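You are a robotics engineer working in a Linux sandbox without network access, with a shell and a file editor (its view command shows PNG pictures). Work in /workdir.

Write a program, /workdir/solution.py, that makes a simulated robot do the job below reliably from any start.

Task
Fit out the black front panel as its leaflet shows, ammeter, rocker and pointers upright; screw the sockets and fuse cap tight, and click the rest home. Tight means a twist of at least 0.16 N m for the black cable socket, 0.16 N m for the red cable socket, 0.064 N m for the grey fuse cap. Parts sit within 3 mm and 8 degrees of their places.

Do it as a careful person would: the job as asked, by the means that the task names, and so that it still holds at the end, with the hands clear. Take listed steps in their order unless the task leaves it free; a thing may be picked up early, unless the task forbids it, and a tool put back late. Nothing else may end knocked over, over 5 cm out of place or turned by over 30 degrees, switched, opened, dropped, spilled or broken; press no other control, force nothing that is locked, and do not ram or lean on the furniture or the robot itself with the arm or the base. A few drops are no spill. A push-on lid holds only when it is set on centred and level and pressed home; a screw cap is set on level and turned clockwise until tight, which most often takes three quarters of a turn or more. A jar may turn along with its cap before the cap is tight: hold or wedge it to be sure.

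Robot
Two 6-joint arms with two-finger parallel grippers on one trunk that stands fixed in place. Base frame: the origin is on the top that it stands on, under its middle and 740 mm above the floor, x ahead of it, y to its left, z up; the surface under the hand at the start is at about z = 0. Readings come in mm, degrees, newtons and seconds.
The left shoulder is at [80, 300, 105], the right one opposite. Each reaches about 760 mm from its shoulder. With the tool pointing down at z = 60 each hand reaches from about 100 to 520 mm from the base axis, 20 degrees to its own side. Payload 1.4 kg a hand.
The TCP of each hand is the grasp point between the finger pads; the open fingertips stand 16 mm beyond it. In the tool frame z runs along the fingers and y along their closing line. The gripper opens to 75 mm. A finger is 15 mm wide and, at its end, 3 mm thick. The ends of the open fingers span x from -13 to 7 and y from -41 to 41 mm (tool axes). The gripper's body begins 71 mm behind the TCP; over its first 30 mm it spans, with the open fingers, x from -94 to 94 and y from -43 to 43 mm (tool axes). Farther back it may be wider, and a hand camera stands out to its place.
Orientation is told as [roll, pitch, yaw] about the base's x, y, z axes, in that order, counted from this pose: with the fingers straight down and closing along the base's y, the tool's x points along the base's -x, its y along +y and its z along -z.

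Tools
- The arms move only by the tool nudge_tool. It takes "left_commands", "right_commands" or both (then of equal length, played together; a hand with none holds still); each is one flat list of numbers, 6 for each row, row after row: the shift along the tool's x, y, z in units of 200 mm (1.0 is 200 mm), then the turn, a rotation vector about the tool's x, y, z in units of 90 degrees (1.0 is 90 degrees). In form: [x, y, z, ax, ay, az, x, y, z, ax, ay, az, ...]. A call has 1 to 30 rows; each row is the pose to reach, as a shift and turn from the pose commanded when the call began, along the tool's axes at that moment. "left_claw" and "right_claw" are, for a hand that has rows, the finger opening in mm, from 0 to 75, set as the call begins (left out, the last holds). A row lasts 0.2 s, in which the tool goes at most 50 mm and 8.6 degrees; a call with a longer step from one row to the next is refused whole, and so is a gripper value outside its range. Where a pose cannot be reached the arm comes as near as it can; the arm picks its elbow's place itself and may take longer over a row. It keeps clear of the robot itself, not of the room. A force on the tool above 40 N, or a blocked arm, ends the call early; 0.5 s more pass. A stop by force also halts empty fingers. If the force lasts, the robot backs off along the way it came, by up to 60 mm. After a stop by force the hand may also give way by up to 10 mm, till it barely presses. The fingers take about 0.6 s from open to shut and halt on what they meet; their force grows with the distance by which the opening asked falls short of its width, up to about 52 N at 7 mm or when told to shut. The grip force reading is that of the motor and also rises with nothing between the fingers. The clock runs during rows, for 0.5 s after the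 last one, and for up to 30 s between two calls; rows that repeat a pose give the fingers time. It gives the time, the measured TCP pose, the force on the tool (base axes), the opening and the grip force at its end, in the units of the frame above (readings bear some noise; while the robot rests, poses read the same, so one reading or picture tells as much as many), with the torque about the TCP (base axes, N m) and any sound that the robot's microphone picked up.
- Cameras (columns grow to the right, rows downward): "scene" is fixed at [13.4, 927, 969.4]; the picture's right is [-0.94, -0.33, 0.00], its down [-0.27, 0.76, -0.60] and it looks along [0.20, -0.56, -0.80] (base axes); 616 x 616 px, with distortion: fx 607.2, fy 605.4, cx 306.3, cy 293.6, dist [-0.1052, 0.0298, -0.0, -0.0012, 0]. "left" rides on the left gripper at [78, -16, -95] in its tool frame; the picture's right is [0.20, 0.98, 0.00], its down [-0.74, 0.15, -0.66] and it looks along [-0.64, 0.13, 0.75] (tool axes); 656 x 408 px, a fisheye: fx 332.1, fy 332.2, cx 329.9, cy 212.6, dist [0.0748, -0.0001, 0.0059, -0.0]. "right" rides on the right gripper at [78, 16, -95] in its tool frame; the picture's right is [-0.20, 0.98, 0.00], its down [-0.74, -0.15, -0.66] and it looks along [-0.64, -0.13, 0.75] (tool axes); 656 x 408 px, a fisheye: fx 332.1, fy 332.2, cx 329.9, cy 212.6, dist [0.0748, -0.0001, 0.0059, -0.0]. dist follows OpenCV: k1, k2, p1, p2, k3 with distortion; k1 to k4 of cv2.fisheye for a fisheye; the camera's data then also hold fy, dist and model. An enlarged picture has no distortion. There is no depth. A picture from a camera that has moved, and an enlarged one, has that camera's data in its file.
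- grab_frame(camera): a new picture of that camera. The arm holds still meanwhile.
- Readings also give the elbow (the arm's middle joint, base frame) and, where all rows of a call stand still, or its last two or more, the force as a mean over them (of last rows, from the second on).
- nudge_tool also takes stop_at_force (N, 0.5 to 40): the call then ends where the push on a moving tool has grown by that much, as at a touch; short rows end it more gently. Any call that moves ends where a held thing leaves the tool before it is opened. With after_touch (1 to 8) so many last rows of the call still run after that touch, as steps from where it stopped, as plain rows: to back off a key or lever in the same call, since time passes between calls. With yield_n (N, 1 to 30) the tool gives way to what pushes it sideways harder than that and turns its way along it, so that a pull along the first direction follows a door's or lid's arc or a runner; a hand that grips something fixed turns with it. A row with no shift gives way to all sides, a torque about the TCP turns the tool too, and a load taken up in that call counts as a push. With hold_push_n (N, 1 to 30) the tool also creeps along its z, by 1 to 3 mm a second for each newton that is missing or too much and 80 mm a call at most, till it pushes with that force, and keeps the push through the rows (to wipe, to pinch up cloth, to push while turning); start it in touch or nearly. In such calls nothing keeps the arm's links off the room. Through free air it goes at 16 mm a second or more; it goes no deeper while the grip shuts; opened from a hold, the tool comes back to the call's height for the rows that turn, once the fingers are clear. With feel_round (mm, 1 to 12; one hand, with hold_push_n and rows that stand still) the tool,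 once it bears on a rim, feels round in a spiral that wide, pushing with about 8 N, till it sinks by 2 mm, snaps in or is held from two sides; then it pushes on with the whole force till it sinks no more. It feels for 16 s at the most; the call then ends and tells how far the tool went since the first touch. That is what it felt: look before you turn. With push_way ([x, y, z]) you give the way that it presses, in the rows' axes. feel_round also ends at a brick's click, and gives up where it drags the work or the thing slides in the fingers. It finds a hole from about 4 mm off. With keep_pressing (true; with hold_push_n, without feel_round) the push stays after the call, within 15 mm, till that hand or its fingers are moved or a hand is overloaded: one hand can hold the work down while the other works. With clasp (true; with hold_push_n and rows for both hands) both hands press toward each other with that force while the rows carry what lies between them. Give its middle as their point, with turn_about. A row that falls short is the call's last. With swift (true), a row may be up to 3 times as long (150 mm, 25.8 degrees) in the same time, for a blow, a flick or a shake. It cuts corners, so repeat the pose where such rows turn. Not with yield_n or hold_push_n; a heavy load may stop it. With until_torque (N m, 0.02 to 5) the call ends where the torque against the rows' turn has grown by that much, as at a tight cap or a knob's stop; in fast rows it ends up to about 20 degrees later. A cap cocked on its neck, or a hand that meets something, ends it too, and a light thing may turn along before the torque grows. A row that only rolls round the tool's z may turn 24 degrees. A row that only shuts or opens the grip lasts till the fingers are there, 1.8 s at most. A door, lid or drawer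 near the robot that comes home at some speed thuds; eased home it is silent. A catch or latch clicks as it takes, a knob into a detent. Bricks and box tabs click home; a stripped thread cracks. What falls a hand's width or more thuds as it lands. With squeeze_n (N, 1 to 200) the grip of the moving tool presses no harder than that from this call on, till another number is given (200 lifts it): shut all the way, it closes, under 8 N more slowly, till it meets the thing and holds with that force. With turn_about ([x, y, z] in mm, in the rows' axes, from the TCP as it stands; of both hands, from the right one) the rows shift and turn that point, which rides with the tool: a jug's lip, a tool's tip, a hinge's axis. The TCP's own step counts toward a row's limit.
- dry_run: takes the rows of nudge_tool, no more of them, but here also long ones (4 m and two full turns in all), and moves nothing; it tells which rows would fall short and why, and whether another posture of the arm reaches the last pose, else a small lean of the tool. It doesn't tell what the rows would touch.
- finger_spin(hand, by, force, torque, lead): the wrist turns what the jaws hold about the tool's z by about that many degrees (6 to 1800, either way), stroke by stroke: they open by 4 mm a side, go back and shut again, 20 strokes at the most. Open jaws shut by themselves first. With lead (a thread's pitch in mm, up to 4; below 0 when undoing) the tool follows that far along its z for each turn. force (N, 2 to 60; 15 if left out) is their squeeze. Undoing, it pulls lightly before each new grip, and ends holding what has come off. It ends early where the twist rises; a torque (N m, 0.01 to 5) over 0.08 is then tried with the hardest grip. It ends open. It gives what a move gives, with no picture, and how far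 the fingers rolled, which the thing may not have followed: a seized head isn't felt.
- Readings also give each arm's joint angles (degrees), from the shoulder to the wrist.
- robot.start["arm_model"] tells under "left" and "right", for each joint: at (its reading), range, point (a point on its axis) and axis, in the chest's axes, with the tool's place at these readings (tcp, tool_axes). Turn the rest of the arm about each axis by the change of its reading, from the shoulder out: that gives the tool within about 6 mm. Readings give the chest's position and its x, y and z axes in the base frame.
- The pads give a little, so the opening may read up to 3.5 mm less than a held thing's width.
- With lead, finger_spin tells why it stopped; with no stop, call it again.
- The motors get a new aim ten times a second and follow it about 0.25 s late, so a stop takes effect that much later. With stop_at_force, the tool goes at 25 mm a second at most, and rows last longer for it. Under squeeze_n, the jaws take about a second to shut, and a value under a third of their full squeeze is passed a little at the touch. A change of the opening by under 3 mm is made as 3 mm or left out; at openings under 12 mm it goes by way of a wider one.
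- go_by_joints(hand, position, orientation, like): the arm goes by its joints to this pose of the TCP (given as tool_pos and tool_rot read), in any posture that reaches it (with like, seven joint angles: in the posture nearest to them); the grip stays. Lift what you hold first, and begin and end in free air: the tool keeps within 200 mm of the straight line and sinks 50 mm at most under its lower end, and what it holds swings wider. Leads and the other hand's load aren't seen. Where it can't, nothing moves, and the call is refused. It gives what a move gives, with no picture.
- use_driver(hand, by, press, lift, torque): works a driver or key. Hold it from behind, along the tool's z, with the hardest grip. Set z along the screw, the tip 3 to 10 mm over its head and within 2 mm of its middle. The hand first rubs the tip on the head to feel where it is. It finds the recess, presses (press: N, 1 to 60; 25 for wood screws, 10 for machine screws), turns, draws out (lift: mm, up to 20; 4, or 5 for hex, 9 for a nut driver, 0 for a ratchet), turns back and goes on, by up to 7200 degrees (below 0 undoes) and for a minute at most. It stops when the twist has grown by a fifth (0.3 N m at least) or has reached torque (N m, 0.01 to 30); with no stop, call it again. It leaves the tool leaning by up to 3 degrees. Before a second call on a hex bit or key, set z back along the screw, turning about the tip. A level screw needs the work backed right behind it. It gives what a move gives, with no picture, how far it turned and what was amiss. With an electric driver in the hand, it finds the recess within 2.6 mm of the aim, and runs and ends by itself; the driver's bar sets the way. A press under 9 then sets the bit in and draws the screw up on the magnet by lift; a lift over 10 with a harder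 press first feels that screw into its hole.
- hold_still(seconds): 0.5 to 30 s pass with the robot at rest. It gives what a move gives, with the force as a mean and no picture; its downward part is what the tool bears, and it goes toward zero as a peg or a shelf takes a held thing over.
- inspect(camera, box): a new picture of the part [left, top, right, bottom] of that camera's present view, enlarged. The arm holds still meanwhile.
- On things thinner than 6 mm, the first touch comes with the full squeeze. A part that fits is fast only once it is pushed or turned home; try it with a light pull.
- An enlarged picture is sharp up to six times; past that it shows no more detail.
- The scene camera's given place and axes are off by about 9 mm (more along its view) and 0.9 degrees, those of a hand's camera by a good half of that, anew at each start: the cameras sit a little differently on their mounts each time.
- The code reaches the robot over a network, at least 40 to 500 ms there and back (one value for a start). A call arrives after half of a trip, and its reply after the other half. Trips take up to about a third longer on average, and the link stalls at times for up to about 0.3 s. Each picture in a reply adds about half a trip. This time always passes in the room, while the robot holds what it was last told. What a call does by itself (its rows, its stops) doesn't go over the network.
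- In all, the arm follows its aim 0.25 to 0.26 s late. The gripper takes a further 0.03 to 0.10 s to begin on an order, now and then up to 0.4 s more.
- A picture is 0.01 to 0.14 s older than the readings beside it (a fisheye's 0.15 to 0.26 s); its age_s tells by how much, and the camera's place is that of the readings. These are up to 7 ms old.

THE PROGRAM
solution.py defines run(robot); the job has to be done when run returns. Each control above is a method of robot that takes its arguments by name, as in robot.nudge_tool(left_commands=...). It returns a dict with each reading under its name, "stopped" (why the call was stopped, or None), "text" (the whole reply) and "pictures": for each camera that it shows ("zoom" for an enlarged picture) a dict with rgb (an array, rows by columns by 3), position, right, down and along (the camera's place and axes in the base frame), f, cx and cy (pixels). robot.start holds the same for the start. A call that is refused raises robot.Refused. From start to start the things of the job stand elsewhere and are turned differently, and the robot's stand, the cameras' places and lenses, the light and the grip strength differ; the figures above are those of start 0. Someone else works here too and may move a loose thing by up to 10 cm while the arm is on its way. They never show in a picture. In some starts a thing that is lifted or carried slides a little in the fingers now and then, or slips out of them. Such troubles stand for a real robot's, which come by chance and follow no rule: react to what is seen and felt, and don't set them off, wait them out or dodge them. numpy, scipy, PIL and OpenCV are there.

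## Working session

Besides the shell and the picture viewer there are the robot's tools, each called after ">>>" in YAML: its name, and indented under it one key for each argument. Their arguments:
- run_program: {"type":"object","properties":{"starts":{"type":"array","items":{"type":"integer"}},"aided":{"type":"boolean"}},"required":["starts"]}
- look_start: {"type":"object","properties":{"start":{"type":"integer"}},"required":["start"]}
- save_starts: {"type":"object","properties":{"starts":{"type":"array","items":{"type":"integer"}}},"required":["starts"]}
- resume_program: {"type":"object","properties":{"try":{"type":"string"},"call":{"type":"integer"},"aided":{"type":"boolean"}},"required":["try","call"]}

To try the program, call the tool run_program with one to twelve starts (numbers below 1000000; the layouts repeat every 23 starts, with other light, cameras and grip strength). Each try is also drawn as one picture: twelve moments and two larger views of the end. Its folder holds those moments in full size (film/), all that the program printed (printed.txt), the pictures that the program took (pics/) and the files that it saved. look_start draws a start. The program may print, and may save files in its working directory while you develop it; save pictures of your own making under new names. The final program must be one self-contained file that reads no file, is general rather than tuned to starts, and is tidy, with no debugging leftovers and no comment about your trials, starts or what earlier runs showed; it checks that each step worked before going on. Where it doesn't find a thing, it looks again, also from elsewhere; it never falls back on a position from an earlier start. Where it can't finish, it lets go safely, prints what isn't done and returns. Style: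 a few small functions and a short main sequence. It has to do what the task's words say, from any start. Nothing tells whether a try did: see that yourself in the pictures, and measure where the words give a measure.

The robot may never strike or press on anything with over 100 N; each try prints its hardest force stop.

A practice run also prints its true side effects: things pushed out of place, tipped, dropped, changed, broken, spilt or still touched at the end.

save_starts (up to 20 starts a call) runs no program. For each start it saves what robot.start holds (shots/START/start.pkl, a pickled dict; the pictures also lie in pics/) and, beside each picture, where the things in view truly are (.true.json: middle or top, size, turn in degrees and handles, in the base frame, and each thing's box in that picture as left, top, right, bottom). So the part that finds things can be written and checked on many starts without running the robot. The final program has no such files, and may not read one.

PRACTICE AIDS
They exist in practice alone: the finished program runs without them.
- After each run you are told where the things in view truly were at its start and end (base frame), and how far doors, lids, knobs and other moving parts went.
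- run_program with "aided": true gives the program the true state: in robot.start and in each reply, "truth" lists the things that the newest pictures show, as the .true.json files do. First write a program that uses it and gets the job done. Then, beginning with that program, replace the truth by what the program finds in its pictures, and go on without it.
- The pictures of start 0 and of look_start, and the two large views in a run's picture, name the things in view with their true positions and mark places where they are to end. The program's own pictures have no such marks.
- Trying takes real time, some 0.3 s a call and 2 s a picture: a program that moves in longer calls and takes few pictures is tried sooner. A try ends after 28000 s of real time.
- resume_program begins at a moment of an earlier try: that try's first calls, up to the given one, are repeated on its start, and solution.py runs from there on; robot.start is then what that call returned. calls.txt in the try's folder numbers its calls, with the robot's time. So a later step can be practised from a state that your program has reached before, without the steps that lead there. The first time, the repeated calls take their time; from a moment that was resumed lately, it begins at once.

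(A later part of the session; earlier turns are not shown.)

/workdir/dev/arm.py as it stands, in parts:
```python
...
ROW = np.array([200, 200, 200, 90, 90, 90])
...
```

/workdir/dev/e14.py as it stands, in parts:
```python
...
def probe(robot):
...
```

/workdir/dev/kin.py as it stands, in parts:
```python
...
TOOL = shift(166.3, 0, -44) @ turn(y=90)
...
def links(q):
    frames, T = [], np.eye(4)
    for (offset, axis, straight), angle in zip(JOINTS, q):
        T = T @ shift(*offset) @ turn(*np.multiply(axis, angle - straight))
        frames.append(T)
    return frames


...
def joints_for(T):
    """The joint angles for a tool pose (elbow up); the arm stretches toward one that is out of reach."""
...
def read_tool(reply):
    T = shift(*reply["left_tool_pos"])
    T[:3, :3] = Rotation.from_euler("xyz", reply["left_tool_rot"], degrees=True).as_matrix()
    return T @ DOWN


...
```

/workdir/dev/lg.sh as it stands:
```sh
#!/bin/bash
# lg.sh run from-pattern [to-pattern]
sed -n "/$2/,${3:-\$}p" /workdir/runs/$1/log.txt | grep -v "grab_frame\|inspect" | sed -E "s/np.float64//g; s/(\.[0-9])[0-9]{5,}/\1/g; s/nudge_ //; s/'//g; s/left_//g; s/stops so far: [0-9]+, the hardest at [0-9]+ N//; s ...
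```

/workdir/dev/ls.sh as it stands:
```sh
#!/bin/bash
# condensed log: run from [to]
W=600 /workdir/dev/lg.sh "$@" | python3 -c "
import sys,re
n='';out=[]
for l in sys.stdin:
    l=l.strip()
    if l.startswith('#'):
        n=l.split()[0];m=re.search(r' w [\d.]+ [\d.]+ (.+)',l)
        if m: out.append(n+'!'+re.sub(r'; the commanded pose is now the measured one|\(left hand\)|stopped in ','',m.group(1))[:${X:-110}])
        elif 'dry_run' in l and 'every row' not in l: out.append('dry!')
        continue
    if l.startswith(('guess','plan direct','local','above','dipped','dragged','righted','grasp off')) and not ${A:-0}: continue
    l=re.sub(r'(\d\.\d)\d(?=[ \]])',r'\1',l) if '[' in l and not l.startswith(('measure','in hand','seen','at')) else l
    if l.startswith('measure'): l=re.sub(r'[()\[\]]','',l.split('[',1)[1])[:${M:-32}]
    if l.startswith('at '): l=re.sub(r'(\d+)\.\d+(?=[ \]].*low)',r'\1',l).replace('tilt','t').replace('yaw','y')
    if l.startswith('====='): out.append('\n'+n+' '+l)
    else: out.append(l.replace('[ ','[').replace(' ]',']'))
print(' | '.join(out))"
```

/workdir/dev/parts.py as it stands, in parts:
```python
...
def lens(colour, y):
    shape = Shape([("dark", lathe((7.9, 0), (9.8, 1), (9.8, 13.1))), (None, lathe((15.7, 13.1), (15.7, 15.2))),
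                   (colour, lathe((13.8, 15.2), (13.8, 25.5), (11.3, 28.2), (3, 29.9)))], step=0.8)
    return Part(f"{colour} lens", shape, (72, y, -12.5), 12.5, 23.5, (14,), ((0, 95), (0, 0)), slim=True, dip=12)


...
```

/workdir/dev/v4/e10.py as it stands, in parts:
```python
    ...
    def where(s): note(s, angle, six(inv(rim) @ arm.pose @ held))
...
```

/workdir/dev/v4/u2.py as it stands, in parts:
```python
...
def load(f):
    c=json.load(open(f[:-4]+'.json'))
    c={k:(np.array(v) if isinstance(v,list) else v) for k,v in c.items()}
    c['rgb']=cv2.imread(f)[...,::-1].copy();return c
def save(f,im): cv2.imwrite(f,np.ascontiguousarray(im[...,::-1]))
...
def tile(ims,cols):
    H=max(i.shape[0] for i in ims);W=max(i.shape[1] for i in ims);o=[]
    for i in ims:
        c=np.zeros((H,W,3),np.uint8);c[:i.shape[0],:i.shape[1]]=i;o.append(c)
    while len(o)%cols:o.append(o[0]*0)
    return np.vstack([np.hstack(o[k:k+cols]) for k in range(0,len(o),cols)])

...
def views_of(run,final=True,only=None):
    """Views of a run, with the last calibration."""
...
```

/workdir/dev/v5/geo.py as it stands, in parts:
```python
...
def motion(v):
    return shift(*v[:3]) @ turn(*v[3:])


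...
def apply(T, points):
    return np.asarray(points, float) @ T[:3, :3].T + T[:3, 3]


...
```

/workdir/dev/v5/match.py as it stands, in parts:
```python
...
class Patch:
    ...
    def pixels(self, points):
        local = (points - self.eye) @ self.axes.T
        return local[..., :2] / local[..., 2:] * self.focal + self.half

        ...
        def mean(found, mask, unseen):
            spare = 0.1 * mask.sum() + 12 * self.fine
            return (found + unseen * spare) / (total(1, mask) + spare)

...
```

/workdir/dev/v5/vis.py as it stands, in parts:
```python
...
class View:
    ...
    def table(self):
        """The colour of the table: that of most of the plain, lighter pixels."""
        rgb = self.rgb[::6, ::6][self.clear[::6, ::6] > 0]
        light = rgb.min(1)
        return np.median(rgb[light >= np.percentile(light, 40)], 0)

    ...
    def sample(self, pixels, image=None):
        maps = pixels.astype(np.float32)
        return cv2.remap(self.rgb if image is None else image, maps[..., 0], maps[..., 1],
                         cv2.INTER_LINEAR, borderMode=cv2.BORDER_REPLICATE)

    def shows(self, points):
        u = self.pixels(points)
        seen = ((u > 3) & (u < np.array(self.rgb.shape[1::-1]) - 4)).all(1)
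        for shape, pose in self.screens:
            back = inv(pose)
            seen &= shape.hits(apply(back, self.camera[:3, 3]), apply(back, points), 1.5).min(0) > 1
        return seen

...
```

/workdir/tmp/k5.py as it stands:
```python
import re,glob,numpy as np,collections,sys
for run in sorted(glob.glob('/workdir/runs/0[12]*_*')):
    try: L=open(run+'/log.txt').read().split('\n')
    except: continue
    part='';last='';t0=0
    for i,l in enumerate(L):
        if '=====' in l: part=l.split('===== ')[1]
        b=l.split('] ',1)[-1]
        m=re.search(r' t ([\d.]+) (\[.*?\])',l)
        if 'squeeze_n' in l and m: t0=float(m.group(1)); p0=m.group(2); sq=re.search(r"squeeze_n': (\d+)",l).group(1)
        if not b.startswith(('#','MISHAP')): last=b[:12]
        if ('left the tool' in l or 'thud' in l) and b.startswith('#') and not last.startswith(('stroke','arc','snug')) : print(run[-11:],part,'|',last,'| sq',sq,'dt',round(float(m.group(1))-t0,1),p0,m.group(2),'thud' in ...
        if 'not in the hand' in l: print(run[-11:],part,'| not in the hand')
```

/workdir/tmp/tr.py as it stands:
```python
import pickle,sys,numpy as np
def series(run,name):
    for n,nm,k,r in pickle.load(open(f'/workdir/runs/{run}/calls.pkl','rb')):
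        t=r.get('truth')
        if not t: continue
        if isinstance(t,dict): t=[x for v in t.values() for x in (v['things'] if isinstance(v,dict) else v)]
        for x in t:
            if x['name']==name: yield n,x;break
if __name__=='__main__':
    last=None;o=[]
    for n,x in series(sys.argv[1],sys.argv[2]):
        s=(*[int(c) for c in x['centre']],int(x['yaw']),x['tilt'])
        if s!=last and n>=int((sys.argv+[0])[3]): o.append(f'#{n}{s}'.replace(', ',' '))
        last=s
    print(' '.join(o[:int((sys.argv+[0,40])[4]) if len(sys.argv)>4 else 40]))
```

```bash
cd /workdir; cat > tmp/g7.py <<'E'
exec(open('/workdir/dev/u2.py').read())
from scipy.optimize import minimize
a=pickle.load(open('/workdir/tmp/probe.pkl','rb'));b=pickle.load(open('/workdir/tmp/probe2.pkl','rb'))
Ts,Q,ok,claw=[np.concatenate([x,y]) for x,y in zip(a,b)]
L=np.array([links(q) for q in Q]); N=len(Q)
def seg(p,a,b):
    d=b-a;t=np.clip(((p-a)*d).sum(-1)/((d*d).sum(-1)+1e-9),0,1);return norm(p-a-t[...,None]*d,axis=-1)
def W(F,p): return np.einsum('nij,nj->ni',F[:,:3,:3],np.broadcast_to(p,(N,3)))+F[:,:3,3]
I=np.tile(np.eye(4),(N,1,1))
H={}
for x in (60,70,78,86,95):
  for z in (-80,-95,-110,-125): H[f'cam{x},{z}']=[W(Ts,(x,-16,z))]
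for z,xs in ((12,(2,)),(-10,(0,-20)),(-33,(0,-20,-40)),(-56,(0,-40,-80)),(-75,(0,-40,-80))):
  for x in xs: H[f'fin{x},{z}']=[W(Ts,np.c_[np.full(N,x),s*(claw/2+4),np.full(N,z)]) for s in (1,-1)]
for z in (-80,-110,-140):
  for x in (-80,-40,0,30):
    for y in (0,40): H[f'body{x},{y},{z}']=[W(Ts,(x,s*y,z)) for s in (1,-1)]
O={'cyl':(W(I,(60,300,0)),W(I,(60,300,60))),'l1':(W(L[:,0],(0,0,-40)),W(L[:,0],(0,0,-10))),'sh':(W(L[:,1],(0,-20,0)),W(L[:,1],(0,20,0))),'up':(W(L[:,1],(0,0,0)),W(L[:,1],(0,0,264))),'plate':(W(I,(60,230,0)),W(I,(60,370,0))),'edge':(W(I,(85,210,0)),W(I,(85,390,0)))}
F={(h,o):np.min([seg(p,*O[o]) for p in H[h]],0) for h in H for o in O}
def best(f,rest):
    i=np.argsort(f[rest]);fs=f[rest][i];o=ok[rest][i];gain=np.cumsum(np.where(o,-1,1));k=gain.argmax();return gain[k],fs[k]
ch=[]
def pred(ch): return np.all([np.ones(N,bool)]+[F[k]>t for k,t in ch],0)
for it in range(8):
    ch.append((list(F)[0],0))
    for rep in range(2):
      for j in [len(ch)-1]+list(range(len(ch)-1)):
        rest=pred(ch[:j]+ch[j+1:]);g,t,k=max((*best(F[k],rest),k) for k in F);ch[j]=(k,t)
    p=pred(ch);print((p!=ok).sum(),(p&~ok).sum(),N,[(k,round(t)) for k,t in ch],flush=True)
E
python3 tmp/g7.py
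```

```text
2284 1907 10550 [(('fin0,-56', 'sh'), 71)]
1468 906 10550 [(('fin-20,-33', 'l1'), 91), (('cam70,-125', 'up'), 71)]
1141 632 10550 [(('fin-20,-33', 'l1'), 89), (('cam70,-125', 'up'), 70), (('fin-20,-10', 'plate'), 65)]
951 634 10550 [(('fin0,-56', 'sh'), 65), (('cam70,-125', 'up'), 70), (('fin-20,-10', 'plate'), 65), (('body-40,0,-80', 'up'), 92)]
877 563 10550 [(('body0,40,-80', 'up'), 51), (('cam70,-125', 'up'), 70), (('fin-20,-10', 'plate'), 65), (('fin-40,-56', 'l1'), 90), (('fin0,-33', 'up'), 61)]
826 529 10550 [(('body0,40,-80', 'l1'), 71), (('cam70,-125', 'up'), 70), (('fin-40,-33', 'plate'), 78), (('fin-40,-56', 'up'), 71), (('fin0,-33', 'up'), 61), (('fin0,-10', 'plate'), 60)]
802 519 10550 [(('body0,40,-80', 'l1'), 71), (('cam70,-125', 'up'), 70), (('fin-40,-33', 'plate'), 78), (('fin-40,-56', 'up'), 70), (('fin0,-33', 'up'), 61), (('fin0,-10', 'plate'), 60), (('body-80,0,-80', 'up'), 92)]
782 492 10550 [(('body0,40,-80', 'l1'), 71), (('cam70,-125', 'up'), 70), (('fin-40,-33', 'plate'), 78), (('fin-40,-56', 'up'), 70), (('fin0,-33', 'up'), 61), (('fin0,-10', 'plate'), 60), (('body-80,0,-80', 'up'), 92), (('fin0,-56', 'up'), 65)]
```

```bash
cd /workdir; cat > tmp/g8.py <<'E'
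exec(open('/workdir/tmp/g7.py').read().split('H={}')[0])
from scipy.optimize import minimize
sh,el=L[:,1,:3,3],L[:,2,:3,3]
def margin(x,opening=claw):
    P=x.reshape(-1,4)
    out=[]
    for k,(px,py,pz,r) in enumerate(P):
        pts=[W(Ts,(px,py,pz))] if k==0 else [W(Ts,np.c_[np.full(N,px),s*(opening/2*(k<3)+py),np.full(N,pz)]) for s in (1,-1)]
        if k==1: out+=[seg(p,np.array([60,230,0.]),np.array([60,370,0.]))-r for p in pts]
        else: out+=[seg(p,sh,el)-r for p in pts]
    return np.min(out,0)
def loss(x): m=margin(x)/4; return np.logaddexp(np.log(.98)-np.logaddexp(0,-m*(2*ok-1)),np.log(.02)).sum()*-1
for x0 in ([70,-16,-125,70, -10,4,-10,62, 0,4,-45,65, -40,0,-70,85],[70,-16,-125,70, -10,4,-10,62, 0,4,-45,65, -40,0,-70,85,0,40,-80,51]):
    r=minimize(loss,np.array(x0,float),method='L-BFGS-B',options=dict(maxiter=60,eps=.2));m=margin(r.x)
    print(r.x.reshape(-1,4).round(),r.fun,((m>0)!=ok).sum())
    print([(a,int(k.sum()),float(ok[k].mean().round(2))) for a in range(-20,32,4) for k in [(m>=a)&(m<a+4)]])
E
time python3 tmp/g8.py
```

```text
[[  79.  -20. -120.   62.]
 [ -18.  -11.   -5.   72.]
 [  -7.    5.  -52.   70.]
 [ -36.   -0.  -73.   91.]] 2006.10514081659 825
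[(-20, 309, 0.0), (-16, 469, 0.0), (-12, 574, 0.02), (-8, 708, 0.11), (-4, 767, 0.32), (0, 853, 0.67), (4, 910, 0.87), (8, 794, 0.94), (12, 779, 0.97), (16, 715, 0.98), (20, 572, 0.98), (24, 490, 1.0), (28, 347, 1.0)]
[[  79.  -20. -118.   62.]
 [ -18.  -11.   -6.   73.]
 [  -5.    3.  -40.   66.]
 [ -41.    0.  -70.   90.]
 [  -3.   35.  -77.   54.]] 1956.0382985750152 779
[(-20, 306, 0.0), (-16, 439, 0.0), (-12, 575, 0.02), (-8, 741, 0.09), (-4, 805, 0.31), (0, 834, 0.69), (4, 879, 0.88), (8, 830, 0.95), (12, 764, 0.97), (16, 693, 0.99), (20, 559, 0.98), (24, 489, 1.0), (28, 349, 1.0)]
real	0m30.082s
user	0m32.638s
sys	0m0.081s
```

```bash
cd /workdir; cat > tmp/g9.py <<'E'
exec(open('/workdir/tmp/g8.py').read().split('for x0 in')[0])
x=np.array([79,-20,-120,62,-18,-11,-5,72,-7,5,-52,70,-36,0,-73,91.])
k=claw==70
for o in (22,40,55,70):
    m=margin(x,np.full(N,o)); print(o,((m>0)!=ok)[k].sum(),((m>0)&~ok)[k].sum(),k.sum())
def own_room(q, opening):
    frames = links(q)
    points = apply(frames[5] @ TOOL, [(79, -20, -120), (-7, opening / 2 + 5, -52), (-7, -opening / 2 - 5, -52), (-36, 0, -73), (-18, 0, -5)])
    local = apply(inv(frames[1]), points[:4]); local[:, 2] -= np.clip(local[:, 2], 0, 264)
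    foot = points[4] - (60, np.clip(points[4, 1], 230, 370), 0)
    return min(*(norm(local, axis=1) - (62, 70, 70, 91)), norm(foot) - 72)
# dry runs of 027
res=[]
for s in (0,1,3,5,6,7,9,10,14,15,16,17):
    last=None
    for n,nm,kw,r in pickle.load(open(f'/workdir/runs/027_start{s}/calls.pkl','rb')):
        if nm=='dry_run':
            rows=np.reshape(kw['left_commands'],(-1,6)); P=[read_tool(last)@motion(v*ROW) for v in rows]
            bad=re.search(r'short: row ([\d, ]+)',r['text']); bad=[int(b) for b in bad.group(1).split(',')] if bad else []
            for i,T in enumerate(P[1:],2):
                res.append((s,n,i,last['left_width'],own_room(joints_for(T),22),own_room(joints_for(T),last['left_width']),i not in bad,'body' in r['text'],any(b<i for b in bad)))
        elif 'left_tool_pos' in r: last=r
R=np.array(res,float); R=R[R[:,8]==0]
for c in (4,5): print([(a,int(k.sum()),float(R[k,6].mean().round(2))) for a in range(-24,40,6) for k in [(R[:,c]>=a)&(R[:,c]<a+6)] if k.sum()])
print(R[(R[:,6]==0)&(R[:,5]>10)][:40])
E
python3 tmp/g9.py
```

```text
22 60 59 491
40 49 48 491
55 28 27 491
70 22 21 491
[(-12, 1, 0.0), (0, 171, 0.05), (6, 126, 0.1), (12, 108, 0.19), (18, 57, 0.61), (24, 25, 0.68), (30, 23, 1.0), (36, 31, 1.0)]
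[(-18, 28, 0.0), (-12, 174, 0.0), (-6, 103, 0.11), (0, 112, 0.37), (6, 35, 0.43), (12, 23, 0.7), (18, 8, 0.75), (24, 24, 1.0), (30, 18, 1.0), (36, 31, 1.0)]
[[  6.   142.     3.    75.1   20.37  17.8    0.     1.     0.  ]
 [  6.   143.     3.    75.1   21.22  16.93   0.     1.     0.  ]
 [  6.   144.     3.    75.1   20.18  19.22   0.     1.     0.  ]
 [  6.   145.     3.    75.1   22.72  16.65   0.     1.     0.  ]
 [  6.   146.     3.    75.1   24.83  16.95   0.     1.     0.  ]
 [  6.   157.     3.    75.1   20.18  17.04   0.     1.     0.  ]
 [  6.   158.     3.    75.1   22.82  16.15   0.     1.     0.  ]
 [  6.   159.     3.    75.1   19.84  18.34   0.     1.     0.  ]
 [  6.   160.     3.    75.1   21.18  16.3    0.     1.     0.  ]]
```

```bash
cd /workdir; W=220 dev/lg.sh 027_start6 "#16[0-9] " "/#180/" | grep -v dry_run; cat tmp/f7.py; python3 tmp/f7.py 027
```

```text
plan 15.22 13.26 lean 70.0 tilt -25.67 pad [-0. 0. 23.5] open 29.7 direct
#162 26 {claw: (29.7)} t 357.2 [180.7 229.4 64.8] F [2.6 0.1 1.7] Tz 0.0 w 30.1 0.0 
shows 1.0
confirm [-3.06 1.11 -0.16] [ 1.09 -0.61 0.16] 0.53 0.53
#164 3 t 359.0 [175.6 229.9 40.4] F [-0.4 1.6 1.1] Tz -0.01 w 30.1 0.1 
#165 3 t 360.4 [171.8 221.3 21.7] F [-0.6 6.5 5.1] Tz 0.11 w 29.9 0.0 
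#166 2 t 361.6 [172.6 220.6 21.6] F [-1.9 6.5 7.9] Tz 0.13 w 29.7 0.1 
#167 2 t 362.8 [172.6 220.3 21.7] F [-2.5 7.9 7.3] Tz 0.11 w 29.7 0.1 
grasp off [-0.53 0.06 -1.26 -0.07 -0.32 -0.26]
#168 3 {claw: 0.0 squeeze_n: 13} t 365.4 [173.5 217.1 21.9] F [-0.4 3.3 5.7] Tz 0.01 w 12.8 15.2 
#169 hold_s 0 {seconds: 1} t 367.1 [173.5 217.1 21.9] F [-0.6 4.0 5.9] Tz 0.0 w 12.8 15.1 
#170 4 t 368.7 [172.0 228.6 57.5] F [-0.2 -0.1 -0.6] Tz 0.01 w 12.8 15.1 
in hand [-0.27 1.27 -1.12 0.48 0.27 -0.07] 0.66 lean 70.27 pad [-0.85 -1.05 25.56]
#172 30 t 377.2 [324.8 266.2 136.6] F [-2.6 -0.6 -2.3] Tz 0.04 w 12.8 15.3 
#173 11 t 380.2 [376.0 267.9 57.3] F [1.0 -0.3 0.7] Tz 0.04 w 12.8 15.1 
#174 2 t 381.4 [375.2 268.5 39.4] F [0.3 -0.1 0.9] Tz -0.05 w 12.8 15.1 
#175 11 t 384.4 [371.6 289.9 42.7] F [-1.6 -0.6 -8.5] Tz 0.0 w 12.8 15.2 
#176 4 t 386.2 [377.5 296.0 69.0] F [-1.4 1.6 0.2] Tz -0.06 w 0.0 6.6 / stopped in row 4 (left hand): the held thing left the tool; the commanded pose is now the measured one
MISHAP stopped in row 4 (left hand): the held thing left the tool; the commanded pose is now the measured one
#177 4 t 387.8 [376.1 296.7 89.9] F [-0.1 0.3 0.1] Tz -0.03 w 0.0 6.8 
#178 30 {claw: 75} t 394.7 [362.6 285.8 145.2] F [1.3 0.5 1.2] Tz -0.07 w 75.1 0.0 
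#179 8 {claw: 75} t 397.1 [386.2 298.0 134.0] F [-0.1 0.1 0.6] Tz -0.02 w 75.1 0.1 
import re,glob,sys,pickle,numpy as np
sys.path.insert(0,'/workdir/tmp')
for run in sorted(glob.glob(f'/workdir/runs/{sys.argv[1]}_*')):
    L=open(run+'/log.txt').read().split('\n'); C={n:r for n,nm,k,r in pickle.load(open(run+'/calls.pkl','rb'))}
    for i,l in enumerate(L):
        if '=====' in l: part=l.split('===== ')[1]
        if ' half ' in l: half=l.split('half ')[1]; h=int(re.search(r'#(\d+)',L[i-1]).group(1))
        if ' in hand ' in l: lean=re.search(r'\] ([-\d.]+) lean ([-\d.]+) pad (.*)',l).groups(); 
        if ' folded ' in l:
            n=int(re.search(r'#(\d+)',L[i-1]).group(1)); nx=[x for x in L[i:i+8] if 'in hand' in x]
            res=re.search(r'\] ([-\d.]+) lean ([-\d.]+)',nx[0]).groups() if nx else None
            def tilt(n):
                t=[x for x in C[n].get('truth',[]) if x['name'].split()[0]==part.split()[0] and 'lens' in x['name'] or part=='fuse' and x['name']=='panel fuse']
                return (t[0]['tilt'],int(t[0]['centre'][2])) if t else None
            F=C[n]['left_ft_force']
            print(run.split('start')[1],part[:3],n,'L0',lean[1][:4],'h',re.sub(r'(\.\d)\d',r'\1',re.sub(' +',' ',half)),tilt(h),'| f',re.sub(r'(\.\d)\d',r'\1',re.sub(' +',' ',l.split('folded ')[1])),'F%.0f'%np.hypot(*F[:2]),tilt(n),tilt(n+1),tilt(n+2),res[1] if res else None)
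0 yel 523 L0 90.6 h [13.2 0.8 41.7] -0.2 12.8 (35, 35) | f [ 2.9 0.8 45.9] 4.2 F13 (7, 38) (8, 33) (8, 32) -2.15
0 yel 589 L0 89.7 h [14.9 2.3 48.3 ] -0.4 13.7 (26, 43) | f [ 2.8 3.1 48.0] 4.2 F14 (7, 43) (8, 38) (8, 38) 1.35
1 yel 247 L0 84.3 h [16.4 3.5 43.2] -0.1 13.0 (30, 38) | f [ 4.7 4.7 46.4] 4.4 F13 (5, 41) (6, 38) (6, 37) 5.72
10 gre 155 L0 85.1 h [13.8 -0.3 41.9] -0.6 10.2 (29, 35) | f [ 2.2 0.6 46.7] 3.7 F15 (7, 41) (8, 34) (8, 33) -2.81
10 yel 213 L0 84.7 h [14.8 0.0 39.5] -0.4 14.5 (36, 34) | f [ 2.6 1.5 46.0] 3.8 F13 (5, 41) (6, 35) (6, 35) -0.37
14 gre 178 L0 90.0 h [14.3 1.4 42.4] -0.3 10.3 (31, 34) | f [ 1.9 0.1 48.0] 3.4 F14 (6, 41) (7, 32) (8, 32) -1.5
14 yel 235 L0 85.2 h [14.2 -0.4 39.3] -0.3 12.8 (34, 33) | f [ 3.1 -0.0 45.9] 4.6 F13 (7, 40) (7, 35) (7, 35) 1.87
15 gre 210 L0 80.4 h [16.2 0.4 42.7] -0.2 9.8 (32, 36) | f [ 5.8 1.7 47. ] 4.9 F11 (5, 40) (5, 35) (5, 35) 0.62
15 yel 251 L0 89.3 h [14.6 0.7 51.8] -0.0 10.4 (23, 45) | f [ 2.5 0.4 50.0] 4.3 F13 (5, 46) (5, 34) (5, 34) 0.61
16 gre 135 L0 85.1 h [15.3 -0.1 39.9] -0.2 12.4 (35, 33) | f [ 3.7 0.5 46.2 ] 4.3 F14 (6, 39) (6, 35) (6, 35) -0.19
16 yel 191 L0 84.6 h [14.4 1.4 45.2] -0.2 13.6 (24, 38) | f [ 3.5 1.2 47.8 ] 4.3 F14 (6, 40) (6, 37) (6, 37) 0.05
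17 gre 138 L0 89.8 h [15.1 3.1 50.0] 0.4 14.3 (26, 43) | f [ 4.1 4.0 54.0] 4.3 F13 (1, 49) (2, 36) (2, 36) 3.83
17 yel 195 L0 87.9 h [15.6 1.4 48.0] -0.0 12.7 (25, 42) | f [ 4.2 3.2 47.7] 4.3 F12 (6, 42) (6, 33) (6, 33) 0.7
3 gre 157 L0 89.9 h [15.5 0.1 45.1 ] 0.1 12.8 (25, 39) | f [ 4.3 0.8 47.4] 4.7 F13 (7, 42) (6, 35) (6, 35) -0.27
3 yel 213 L0 90.4 h [15.8 0.5 39.4 ] 0.2 13.4 (32, 34) | f [ 4.5 0.9 43.5] 4.7 F12 (6, 38) (5, 34) (6, 33) 0.76
3 fus 428 L0 52.1 h [22.9 -0.9 44.5] 0.5 17.6 (38, 40) | f [ 4.3 -1.5 46.8] -5.7 F13 (7, 40) (8, 35) (8, 34) 3.18
5 gre 160 L0 84.2 h [14.8 1.2 48.7] -0.5 12.7 (24, 43) | f [ 3.7 2.6 49.3 ] 3.9 F13 (8, 44) (8, 34) (8, 34) -2.56
5 yel 218 L0 84.9 h [14.5 0.4 48.1] -0.2 13.0 (24, 42) | f [ 3.8 1.6 49.8] 4.9 F13 (9, 44) (8, 33) (8, 33) -2.12
6 yel 251 L0 81.9 h [14.0 0.1 49.6] -0.5 14.2 (27, 43) | f [ 1.4 0.9 47.6] 4.3 F13 (6, 42) (6, 32) (6, 32) -0.35
7 gre 160 L0 65.4 h [12.0 -0.4 44.5] -0.5 8.8 (16, 41) | f [ 4.6 -2.5 42.6] 5.6 F10 (18, 39) (20, 35) (20, 35) 30.73
7 yel 214 L0 70.3 h [13.2 -0.8 42.4] -0.7 12.9 (19, 38) | f [ 7.2 -3.1 44.3] 5.2 F13 (16, 40) (17, 35) (17, 35) 21.83
9 gre 154 L0 84.6 h [15.1 0.4 41.7] -0.4 14.1 (29, 36) | f [ 7.4 0.3 44.5] 5.8 F9 (0, 38) (1, 36) (1, 35) 5.75
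9 yel 191 L0 89.4 h [15.8 -2.1 40.4] 0.0 11.1 (35, 36) | f [ 3.7 -3.5 45.8] 5.4 F13 (5, 41) (5, 35) (5, 35) 1.32
```

```bash
cd /workdir; M=60 dev/ls.sh 027_start15 "===== rocker" "/===== green/" | cut -c1-2500; python3 tmp/tr.py 027_start15 "mains rocker" 60 30; python3 tmp/k5.py 2>&1 | tail -30
```

```text
 ===== rocker | rocker 0.5 rocker 0.46 rocker 0.35 | at [-14 -356 -38] low -0.11 t 0.1 y 100.64 0.59 | plan 38.8 6.6 lean -90.0 tilt -5.4 pad [0. -0. 23.5] open 40.0 detour | shows 1.0 | confirm [-0.6 -0.6 0.3] [-0.2 0.0 -0.1] 0.6 0.57 | in hand [-1.19 -2.05 -2.19 0.65 0.34 -1.] 0.64 lean -90.65 pad [1.03 1.12 25.13] | down off [0.4 -0.5 3.5 0.3 0.1 -0.4] at [330.9 447.4 12.2] 0.0 | rocker 0.63 rocker 0.55 rocker 0.24 | at [19 195 -38] low -0.69 t 0.14 y -121.25 0.53 | plan 21.8 9.3 lean -35.0 tilt 47.0 pad [0. 0. 23.5] open 46.0 detour | shows 1.0 | confirm [3.6 -2.5 -0.0] [-0.7 3.2 -0.2] 0.3 0.66 | in hand [-0.8 1.45 4.31 0.82 -1. -0.18] 0.83 lean -35.82 pad [1.14 -3.12 19.09] | down off [0.4 0.7 0.2 -0.0 0.2 -0.1] at [255.5 403.1 16.7] 1.0 | rocker 0.57 rocker 0.31 red knob 0.24 | at [-52 150 -33] low -0.34 t 1.0 y -122.97 0.51 | plan 4.2 2.4 lean 0.0 tilt 0.3 pad [0. 0. 23.5] open 46.0 direct | shows 1.0 | confirm [0.0 -1.6 -0.3] [-0.4 0.8 0.2] 0.5 0.52 | in hand [-1.08 1.46 -2.04 1.75 0.12 -0.14] 0.56 lean -1.75 pad [1.04 -1.29 24.89] | #115!row 22 : the held thing left the tool | MISHAP stopped in row 22 (left hand): the held thing left the tool; the commanded pose is now the measured one |  | leaflet [141. 45. -50. 0. 0. 1.] | fuse cap 0.12 yellow lens 0.11 fuse 0.09 | leaflet [141. 48. -50. 0. 0. 1.] | fuse 0.2 fuse cap 0.15 rocker 0.14 | red socket 0.22 rocker 0.11 black socket 0.11 | dry! | rocker 0.01 rocker 0.01 fuse 0.01 | leaflet [138. 48. -50. 0. 0.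 0.] | fuse 0.19 rocker 0.17 rocker 0.17 | red socket 0.22 rocker 0.11 rocker 0.11 | MISHAP the rocker is not to be found | FAILED rocker 2 | 
#190 ===== green lens
#76(309 -104 50 -165 82) #78(341 444 40 -41 87) #79(344 445 22 -38 87) #80(342 445 12 -30 87) #81(342 444 12 -29 87) #82(344 444 12 -31 82) #93(328 451 48 -28 81) #95(275 394 138 118 27) #96(269 399 39 148 3) #97(270 401 24 148 3) #98(271 400 18 148 3) #99(272 399 18 148 3) #100(272 398 17 148 0) #112(272 399 17 148 0) #113(272 399 60 147 2) #115(340 264 66 97 81) #669(340 263 66 97 85) #670(340 263 66 97 86) #672(342 266 66 97 90) #675(345 266 66 97 82) #676(347 267 66 97 82) #677(345 266 66 97 90) #680(347 267 66 97 82) #685(348 267 66 97 82) #686(348 268 66 96 82) #687(349 268 66 95 82) #698(350 269 66 94 82)
/014_start6 ammeter | grasp off [- | sq 40 dt 2.5 [412.0, 592.3, 40.8] [412.0, 592.8, 76.5] False
019_start15 yellow lens | down off [ 3 | sq 40 dt 13.9 [192.9, 63.1, 18.6] [167.2, 664.5, 16.5] True
019_start15 black socket | in hand [0.9 | sq 40 dt 4.0 [266.1, 502.9, 37.8] [268.5, 484.1, 143.5] True
019_start15 red socket | grasp off [  | sq 40 dt 1.7 [441.0, 4.4, 37.6] [443.2, 2.5, 72.9] False
021_start15 rocker | down off [ 0 | sq 40 dt 13.6 [127.6, 501.6, 19.5] [164.1, 652.8, 30.9] True
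022_start12 fuse | not in the hand
/023_start4 green lens | not in the hand
024_start30 green lens 12 13 | folded [15.6 | sq 40 dt 0.0 [316.5, 297.0, 73.3] [316.5, 297.0, 73.3] False
/024_start4 green lens 12 10 | RESULT green | sq 40 dt 6.1 [319.8, 223.0, 71.6] [403.6, -2.3, 69.5] True
025_start16 yellow lens 1.8 | grasp off [- | sq 200 dt 0.0 [116.7, 490.4, 18.7] [116.7, 490.4, 18.7] False
/025_start5 yellow lens 1.8 | grasp off [- | sq 200 dt 0.0 [202.7, 175.3, 20.4] [202.7, 175.3, 20.4] False
/025_start9 fuse 1.4 | half [15.18  | sq 200 dt 16.1 [157.6, 575.8, 20.2] [296.1, 345.1, 55.5] False
026_start11 yellow lens | in hand [ 10 | sq 13 dt 16.7 [203.1, 132.3, 18.3] [319.4, 349.2, 74.8] False
/026_start2 ammeter | grasp off [- | sq 40 dt 2.5 [454.7, 668.7, 49.0] [447.7, 661.6, 87.4] False
/026_start4 ammeter | grasp off [  | sq 40 dt 2.3 [387.8, 500.2, 39.3] [384.6, 501.9, 79.2] False
/026_start4 black socket | grasp off [  | sq 40 dt 2.3 [441.8, 605.2, 32.6] [441.7, 605.7, 78.5] False
/026_start4 black socket | grasp off [- | sq 40 dt 2.3 [442.5, 605.7, 33.7] [438.4, 604.7, 77.1] False
/026_start4 black socket | grasp off [- | sq 40 dt 1.9 [87.8, 520.3, 38.7] [89.5, 519.0, 81.1] False
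027_start10 red socket | in hand [0.6 | sq 40 dt 4.3 [86.5, 83.8, 40.1] [117.7, 94.7, 146.1] False
027_start15 rocker | in hand [-1. | sq 40 dt 7.9 [270.6, 405.4, 35.4] [299.9, 262.6, 141.5] False
/027_start6 green lens | in hand [-0. | sq 13 dt 20.8 [173.5, 217.1, 21.9] [377.5, 296.0, 69.0] False
```

```bash
cd /workdir; cat > tmp/h1.py <<'E'
exec(open('/workdir/dev/u2.py').read())
run='027_start15'
d=pickle.load(open(sorted(glob.glob(f'/workdir/runs/{run}/state*.pkl'))[0],'rb'));P=d['panel']
V=views_of(run,only=range(0,330))
pts=apply(P,[(x,y,0) for x in range(-100,100,7) for y in range(-80,80,7)])
ims=[]
for v in V:
    s=v.shows(pts)
    if s.sum()>30: print(v.n,v.rgb.shape[:2],v.table.round(),np.median(v.sample(v.pixels(pts[s])[None])[0],0).round(),end=' | ')
    if v.n>115 and v.shows(np.array([(324,266,66.)])).all() and len(ims)<6: ims.append(cv2.resize(v.lens['rgb'],None,fx=.7,fy=.7))
save('/workdir/tmp/m.png',tile(ims,3))
E
python3 tmp/h1.py
```

```text
2 (408, 656) [190. 195. 191.] [75. 75. 78.] | 4 (408, 656) [179. 182. 178.] [69. 70. 74.] | 6 (408, 656) [171. 177. 174.] [77. 77. 80.] | 8 (408, 656) [184. 189. 187.] [87. 87. 90.] | 10 (408, 656) [200. 204. 200.] [91. 92. 93.] | 12 (408, 656) [198. 199. 193.] [76. 75. 77.] | 14 (408, 656) [192. 192. 186.] [81. 80. 80.] | 16 (408, 656) [191. 194. 189.] [72. 72. 75.] | 18 (408, 656) [226. 231. 226.] [68. 69. 71.] | 20 (408, 656) [179. 182. 175.] [55. 56. 57.] | 22 (408, 656) [169. 170. 165.] [58. 59. 61.] | 24 (408, 656) [177. 182. 178.] [105. 108. 108.] | 26 (408, 656) [199. 206. 204.] [77. 77. 80.] | 28 (408, 656) [178. 183. 179.] [83. 82. 84.] | 34 (408, 656) [160. 166. 163.] [64. 65. 68.] | 43 (656, 656) [190. 198. 195.] [108. 104. 101.] | 45 (656, 656) [156. 156. 149.] [97. 96. 97.] | 46 (408, 656) [168. 169.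 164.] [106. 107. 111.] | 66 (656, 656) [103. 101.  96.] [51. 53. 54.] | 94 (656, 656) [185. 192. 189.] [187. 190. 182.] | 114 (656, 656) [174. 181. 179.] [79. 79. 79.] | 119 (656, 656) [ 98. 100. 104.] [93. 94. 98.] | 121 (408, 656) [202. 207. 202.] [57. 57. 59.] | 123 (408, 656) [175. 178. 172.] [46. 47. 48.] | 125 (408, 656) [189. 191. 184.] [77. 99. 70.] | 127 (408, 656) [184. 190. 185.] [102. 103. 103.] | 129 (408, 656) [200. 207. 204.] [76. 76. 79.] | 131 (408, 656) [185. 191. 187.] [84. 83. 85.] | 137 (408, 656) [154. 160. 157.] [58. 58. 61.] | 143 (408, 656) [198. 203. 198.] [61. 62. 64.] | 145 (408, 656) [167. 170. 166.] [50. 52. 52.] | 147 (408, 656) [202. 203. 198.] [234. 240. 244.] | 149 (408, 656) [184. 190. 186.] [114. 114. 114.] | 151 (408, 656) [202. 209. 205.] [73. 73. 75.] | 153 (408, 656) [191. 196. 192.] [80. 80. 81.] | 159 (408, 656) [149. 154. 151.] [56. 57. 59.] | 169 (408, 656) [197. 202. 198.] [53. 54. 56.] | 171 (408, 656) [190. 192. 185.] [48. 50. 51.] | 173 (408, 656) [177. 179. 173.] [58. 60. 61.] | 175 (408, 656) [178. 184. 180.] [86. 87. 87.] | 177 (408, 656) [191. 198. 196.] [73. 74. 77.] | 179 (408, 656) [182. 188. 185.] [89. 89. 90.] | 183 (408, 656) [193. 200. 197.] [75. 76. 77.] | 185 (408, 656) [182. 189. 186.] [67. 69. 72.] | 216 (656, 656) [135. 133. 128.] [94. 94. 96.] | 217 (408, 656) [178. 180. 176.] [95. 96. 98.] | 254 (656, 656) [160. 165. 162.] [79. 81. 85.] | 256 (656, 656) [139. 139. 133.] [81. 85. 86.] | 257 (408, 656) [160. 161. 157.] [85. 87. 90.] | 284 (656, 656) [140. 136. 132.] [57. 56. 59.] | 285 (408, 656) [176. 182. 179.] [69. 70. 71.] | 
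```

View /workdir/tmp/m.png

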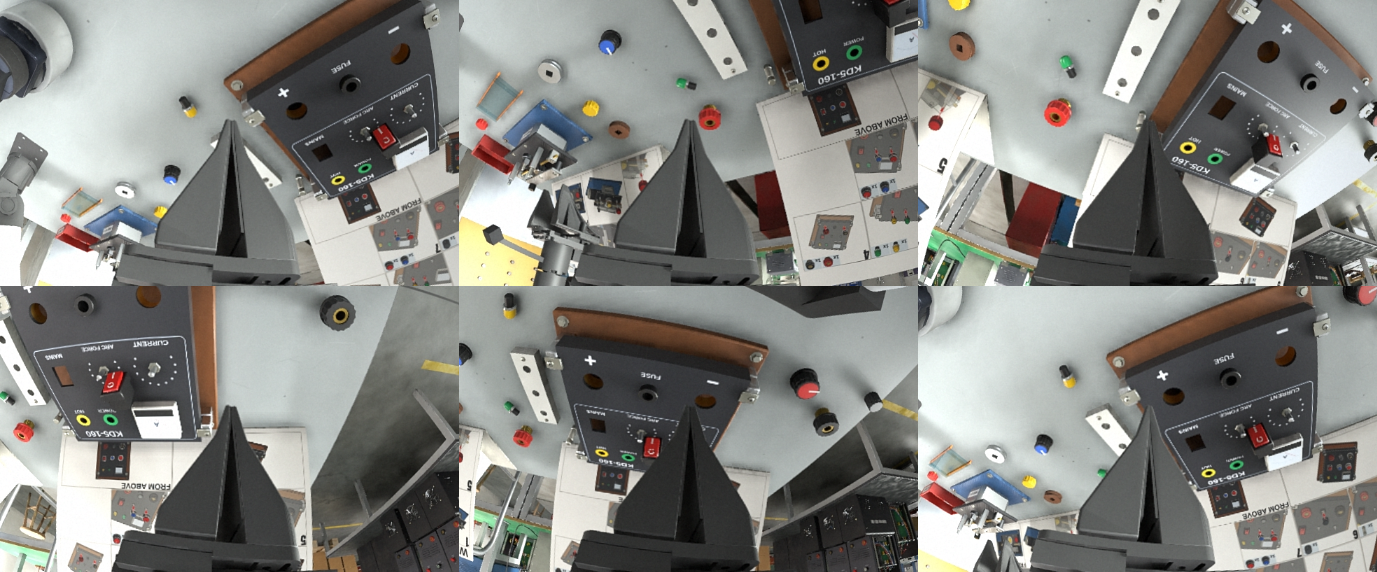

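```bash
cd /workdir; for s in 0 1 3 5 6 7 9 10 14 15 16 17; do echo -n "$s: "; grep -h "MISHAP" runs/027_start$s/log.txt | sed -E 's/.*MISHAP //; s/the //; s/stopped in.*: //' | cut -c1-32 | uniq -c | tr -s ' ' | tr '\n' ';'; echo; done; python3 - <<'E'
import re,glob
for s in (0,1,3,5,6,7,9,10,14,15,16,17):
    part=None;cur=[]
    for l in open(f'/workdir/runs/027_start{s}/log.txt'):
        if '=====' in l: part=l.split('===== ')[1].strip()
        m=re.search(r'\] (above|dipped|wiggled|eased) (\d+) \[(.*)\]',l)
        if m:
            v=[float(x) for x in m.group(3).split()]
            if m.group(1)=='above': cur=[f'{s} {part[:8]} a{m.group(2)}']
            cur.append('%s(%.1f %.1f %.1f)'%(m.group(1)[0],*v[:3]))
            if m.group(1)=='eased' and ('knob' in part or v[2]>-6): print(*cur, 'FAIL' if v[2]>-6 else '')
E
```

```text
0:  10 there is no room to take green l; 3 yellow lens did not go in; 1 hand is held up;
1:  1 rocker is not fast; 10 there is no room to take green l;
3:  1 yellow lens did not go in; 1 red knob did not go in;
5:  1 force on the tool passed its lim;
6:  1 force on the tool passed its lim; 1 held thing left the tool; the co; 1 green lens is not to be found; 1 fuse did not go in; 4 red knob did not go in;
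7:  1 yellow lens did not go in;
9:  1 rocker is not fast; 1 fuse cap is not where it was; 1 fuse cap did not go in;
10:  1 held thing left the tool; the co;
14:  1 green lens is not where it was; 1 yellow lens did not go in; 1 red knob did not go in;
15:  1 held thing left the tool; the co; 1 rocker is not to be found; 2 blue knob did not go in;
16:  2 red knob did not go in;
17:  1 blue knob did not go in;
0 yellow l a0 a(2.2 -0.4 8.1) d(1.0 -0.6 2.6) w(-2.3 -1.0 2.0) e(-2.0 -0.7 2.3) FAIL
0 yellow l a150 a(-2.3 0.5 8.6) d(-1.7 3.0 2.5) w(4.2 -2.1 -5.7) e(3.5 -0.1 -5.2) FAIL
0 yellow l a270 a(-0.3 -1.3 8.3) d(-0.5 -1.5 2.4) w(1.1 0.1 1.7) e(0.5 -0.8 2.1) FAIL
0 red knob a0 a(-0.5 0.6 9.5) d(-1.4 -1.1 2.5) w(1.2 -0.1 -6.4) e(-0.1 0.2 -9.2) 
0 blue kno a0 a(-0.3 -0.6 8.5) d(-0.1 0.5 -3.1) w(1.0 -0.4 -10.2) e(0.1 0.2 -10.2) 
1 red knob a0 a(-0.9 0.2 9.5) d(-1.1 -0.3 -3.6) w(0.9 -1.6 -9.4) e(-0.2 -0.3 -9.6) 
1 blue kno a0 a(-0.7 0.4 8.8) d(-0.4 0.1 0.6) w(1.1 -1.5 -6.6) e(0.1 -0.4 -10.8) 
3 yellow l a0 a(2.2 -0.7 9.2) d(1.2 -0.4 -1.5) w(-4.3 1.8 -2.9) e(-2.8 2.0 -2.6) FAIL
3 red knob a0 a(-0.6 -0.6 8.7) d(-1.2 -1.2 3.2) w(2.4 -1.7 2.6) e(-0.0 -0.9 3.9) FAIL
3 red knob a120 a(0.3 -0.5 8.1) d(0.2 -0.5 -3.2) w(-1.1 1.8 -10.3) e(-0.1 -0.2 -10.3) 
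3 blue kno a0 a(0.1 -0.0 9.1) d(0.2 -0.8 0.4) w(1.0 -2.7 -8.2) e(0.0 -1.6 -11.0) 
5 red knob a0 a(-0.5 -0.1 8.8) d(-1.1 -0.0 -1.5) w(0.1 -0.9 -8.9) e(-0.2 -0.1 -9.2) 
5 blue kno a0 a(-1.6 -0.1 8.3) d(0.3 1.0 -0.8) w(0.6 0.3 -9.1) e(0.6 0.6 -10.2) 
6 fuse a0 a(1.9 0.8 9.2) d(1.8 -1.4 -1.3) w(-1.7 -0.8 -2.1) e(-1.0 -0.6 -1.8) FAIL
6 red knob a0 a(-0.2 0.3 8.5) d(-0.6 0.0 2.8) w(2.0 -0.9 2.4) e(0.2 -0.4 3.1) FAIL
6 red knob a150 a(0.9 -1.1 9.0) d(1.5 -0.2 2.9) w(-0.6 1.4 2.5) e(-0.5 -0.9 3.2) FAIL
6 red knob a270 a(-0.1 1.5 9.5) d(0.1 1.0 2.4) w(0.0 -1.2 2.2) e(-0.3 0.5 2.7) FAIL
6 red knob a60 a(-0.3 -1.3 9.5) d(0.9 -0.4 3.2) w(2.5 3.4 2.4) e(0.9 1.3 3.1) FAIL
6 red knob a180 a(0.8 -0.5 8.3) d(1.9 0.2 2.1) w(-2.7 0.0 -8.4) e(-0.6 -0.2 -9.2) 
6 blue kno a0 a(-1.1 0.1 9.4) d(-0.9 0.7 -2.0) w(0.4 0.0 -8.9) e(-0.5 1.2 -10.2) 
7 yellow l a60 a(1.4 1.9 7.9) d(0.0 2.4 -1.1) w(-1.2 -1.5 -1.6) e(-1.0 0.1 -1.5) FAIL
7 red knob a0 a(-1.1 0.1 8.2) d(0.7 0.8 3.3) w(0.3 -0.7 -4.0) e(-0.7 0.2 -9.3) 
7 blue kno a0 a(-1.5 -0.2 9.2) d(-0.4 -0.2 1.5) w(0.7 -1.9 -8.4) e(-0.0 -0.9 -10.4) 
9 fuse cap a150 a(0.3 -0.7 8.4) d(1.6 0.4 -1.7) w(-1.8 1.1 -2.1) e(0.4 -0.6 -1.6) FAIL
9 red knob a0 a(-0.8 0.0 8.9) d(-0.6 -0.5 2.2) w(-0.2 -0.6 -5.6) e(-1.3 -0.1 -9.7) 
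9 blue kno a0 a(-0.3 0.6 9.4) d(-0.8 -1.1 -2.7) w(0.1 -0.3 -10.5) e(-0.5 -0.6 -10.4) 
10 red knob a0 a(-2.1 -0.2 8.4) d(-0.0 0.7 -1.2) w(0.9 -0.5 -8.9) e(0.5 0.1 -8.6) 
10 blue kno a0 a(-1.3 0.1 8.2) d(0.0 -1.6 -1.4) w(1.0 -0.9 -8.2) e(0.2 -1.2 -10.3) 
14 yellow l a0 a(2.1 0.2 8.6) d(2.0 0.3 0.4) w(-8.8 -0.7 -1.8) e(-3.1 -1.3 -1.3) FAIL
14 red knob a0 a(-1.6 -0.6 8.5) d(-0.2 -0.2 2.8) w(2.8 -1.5 2.2) e(1.4 -0.4 2.5) FAIL
14 red knob a120 a(0.3 -0.6 7.9) d(1.2 -0.4 2.8) w(-2.8 0.4 -6.7) e(-1.2 -1.4 -9.0) 
14 blue kno a0 a(-1.5 0.4 8.8) d(-0.1 0.9 0.8) w(0.4 -1.6 -8.9) e(-0.5 -0.8 -10.8) 
15 red knob a0 a(-1.1 -0.4 9.1) d(-1.0 0.7 -0.0) w(0.0 0.4 -6.6) e(-1.0 0.8 -9.5) 
15 blue kno a0 a(0.5 -0.1 12.8) d(5.6 -0.0 10.6) w(7.2 0.6 12.7) e(3.1 -0.1 12.2) FAIL
15 blue kno a120 a(0.1 -0.9 8.6) d(0.8 -0.8 -0.1) w(-0.7 1.3 -0.4) e(0.6 -0.2 -0.0) FAIL
15 blue kno a270 a(-0.8 1.4 8.0) d(0.3 0.7 -0.5) w(-0.9 -4.6 -5.8) e(-0.5 -2.5 -12.2) 
16 red knob a0 a(-1.8 -0.7 8.3) d(0.4 1.2 2.8) w(3.4 1.8 2.4) e(2.0 2.1 2.7) FAIL
16 red knob a120 a(-0.2 -1.7 9.3) d(2.2 0.2 3.4) w(-1.6 4.8 2.7) e(-0.4 0.9 3.7) FAIL
16 red knob a270 a(0.0 0.7 9.0) d(0.4 1.8 2.5) w(-0.3 -2.6 -6.7) e(0.1 -0.2 -8.9) 
16 blue kno a0 a(-1.2 -0.2 9.7) d(-0.7 0.6 0.6) w(1.4 -1.6 -7.9) e(-0.1 -0.5 -11.6) 
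17 red knob a0 a(-1.3 -0.2 9.4) d(0.0 0.8 -0.5) w(1.1 0.3 -8.4) e(1.0 0.0 -9.2) 
17 blue kno a0 a(-0.7 0.0 8.6) d(-0.5 0.4 1.6) w(1.9 -0.5 1.0) e(0.6 0.1 1.4) FAIL
17 blue kno a120 a(0.5 -0.4 8.7) d(-0.2 0.4 -1.7) w(-2.0 1.4 -10.5) e(-0.6 0.4 -10.8) 
```

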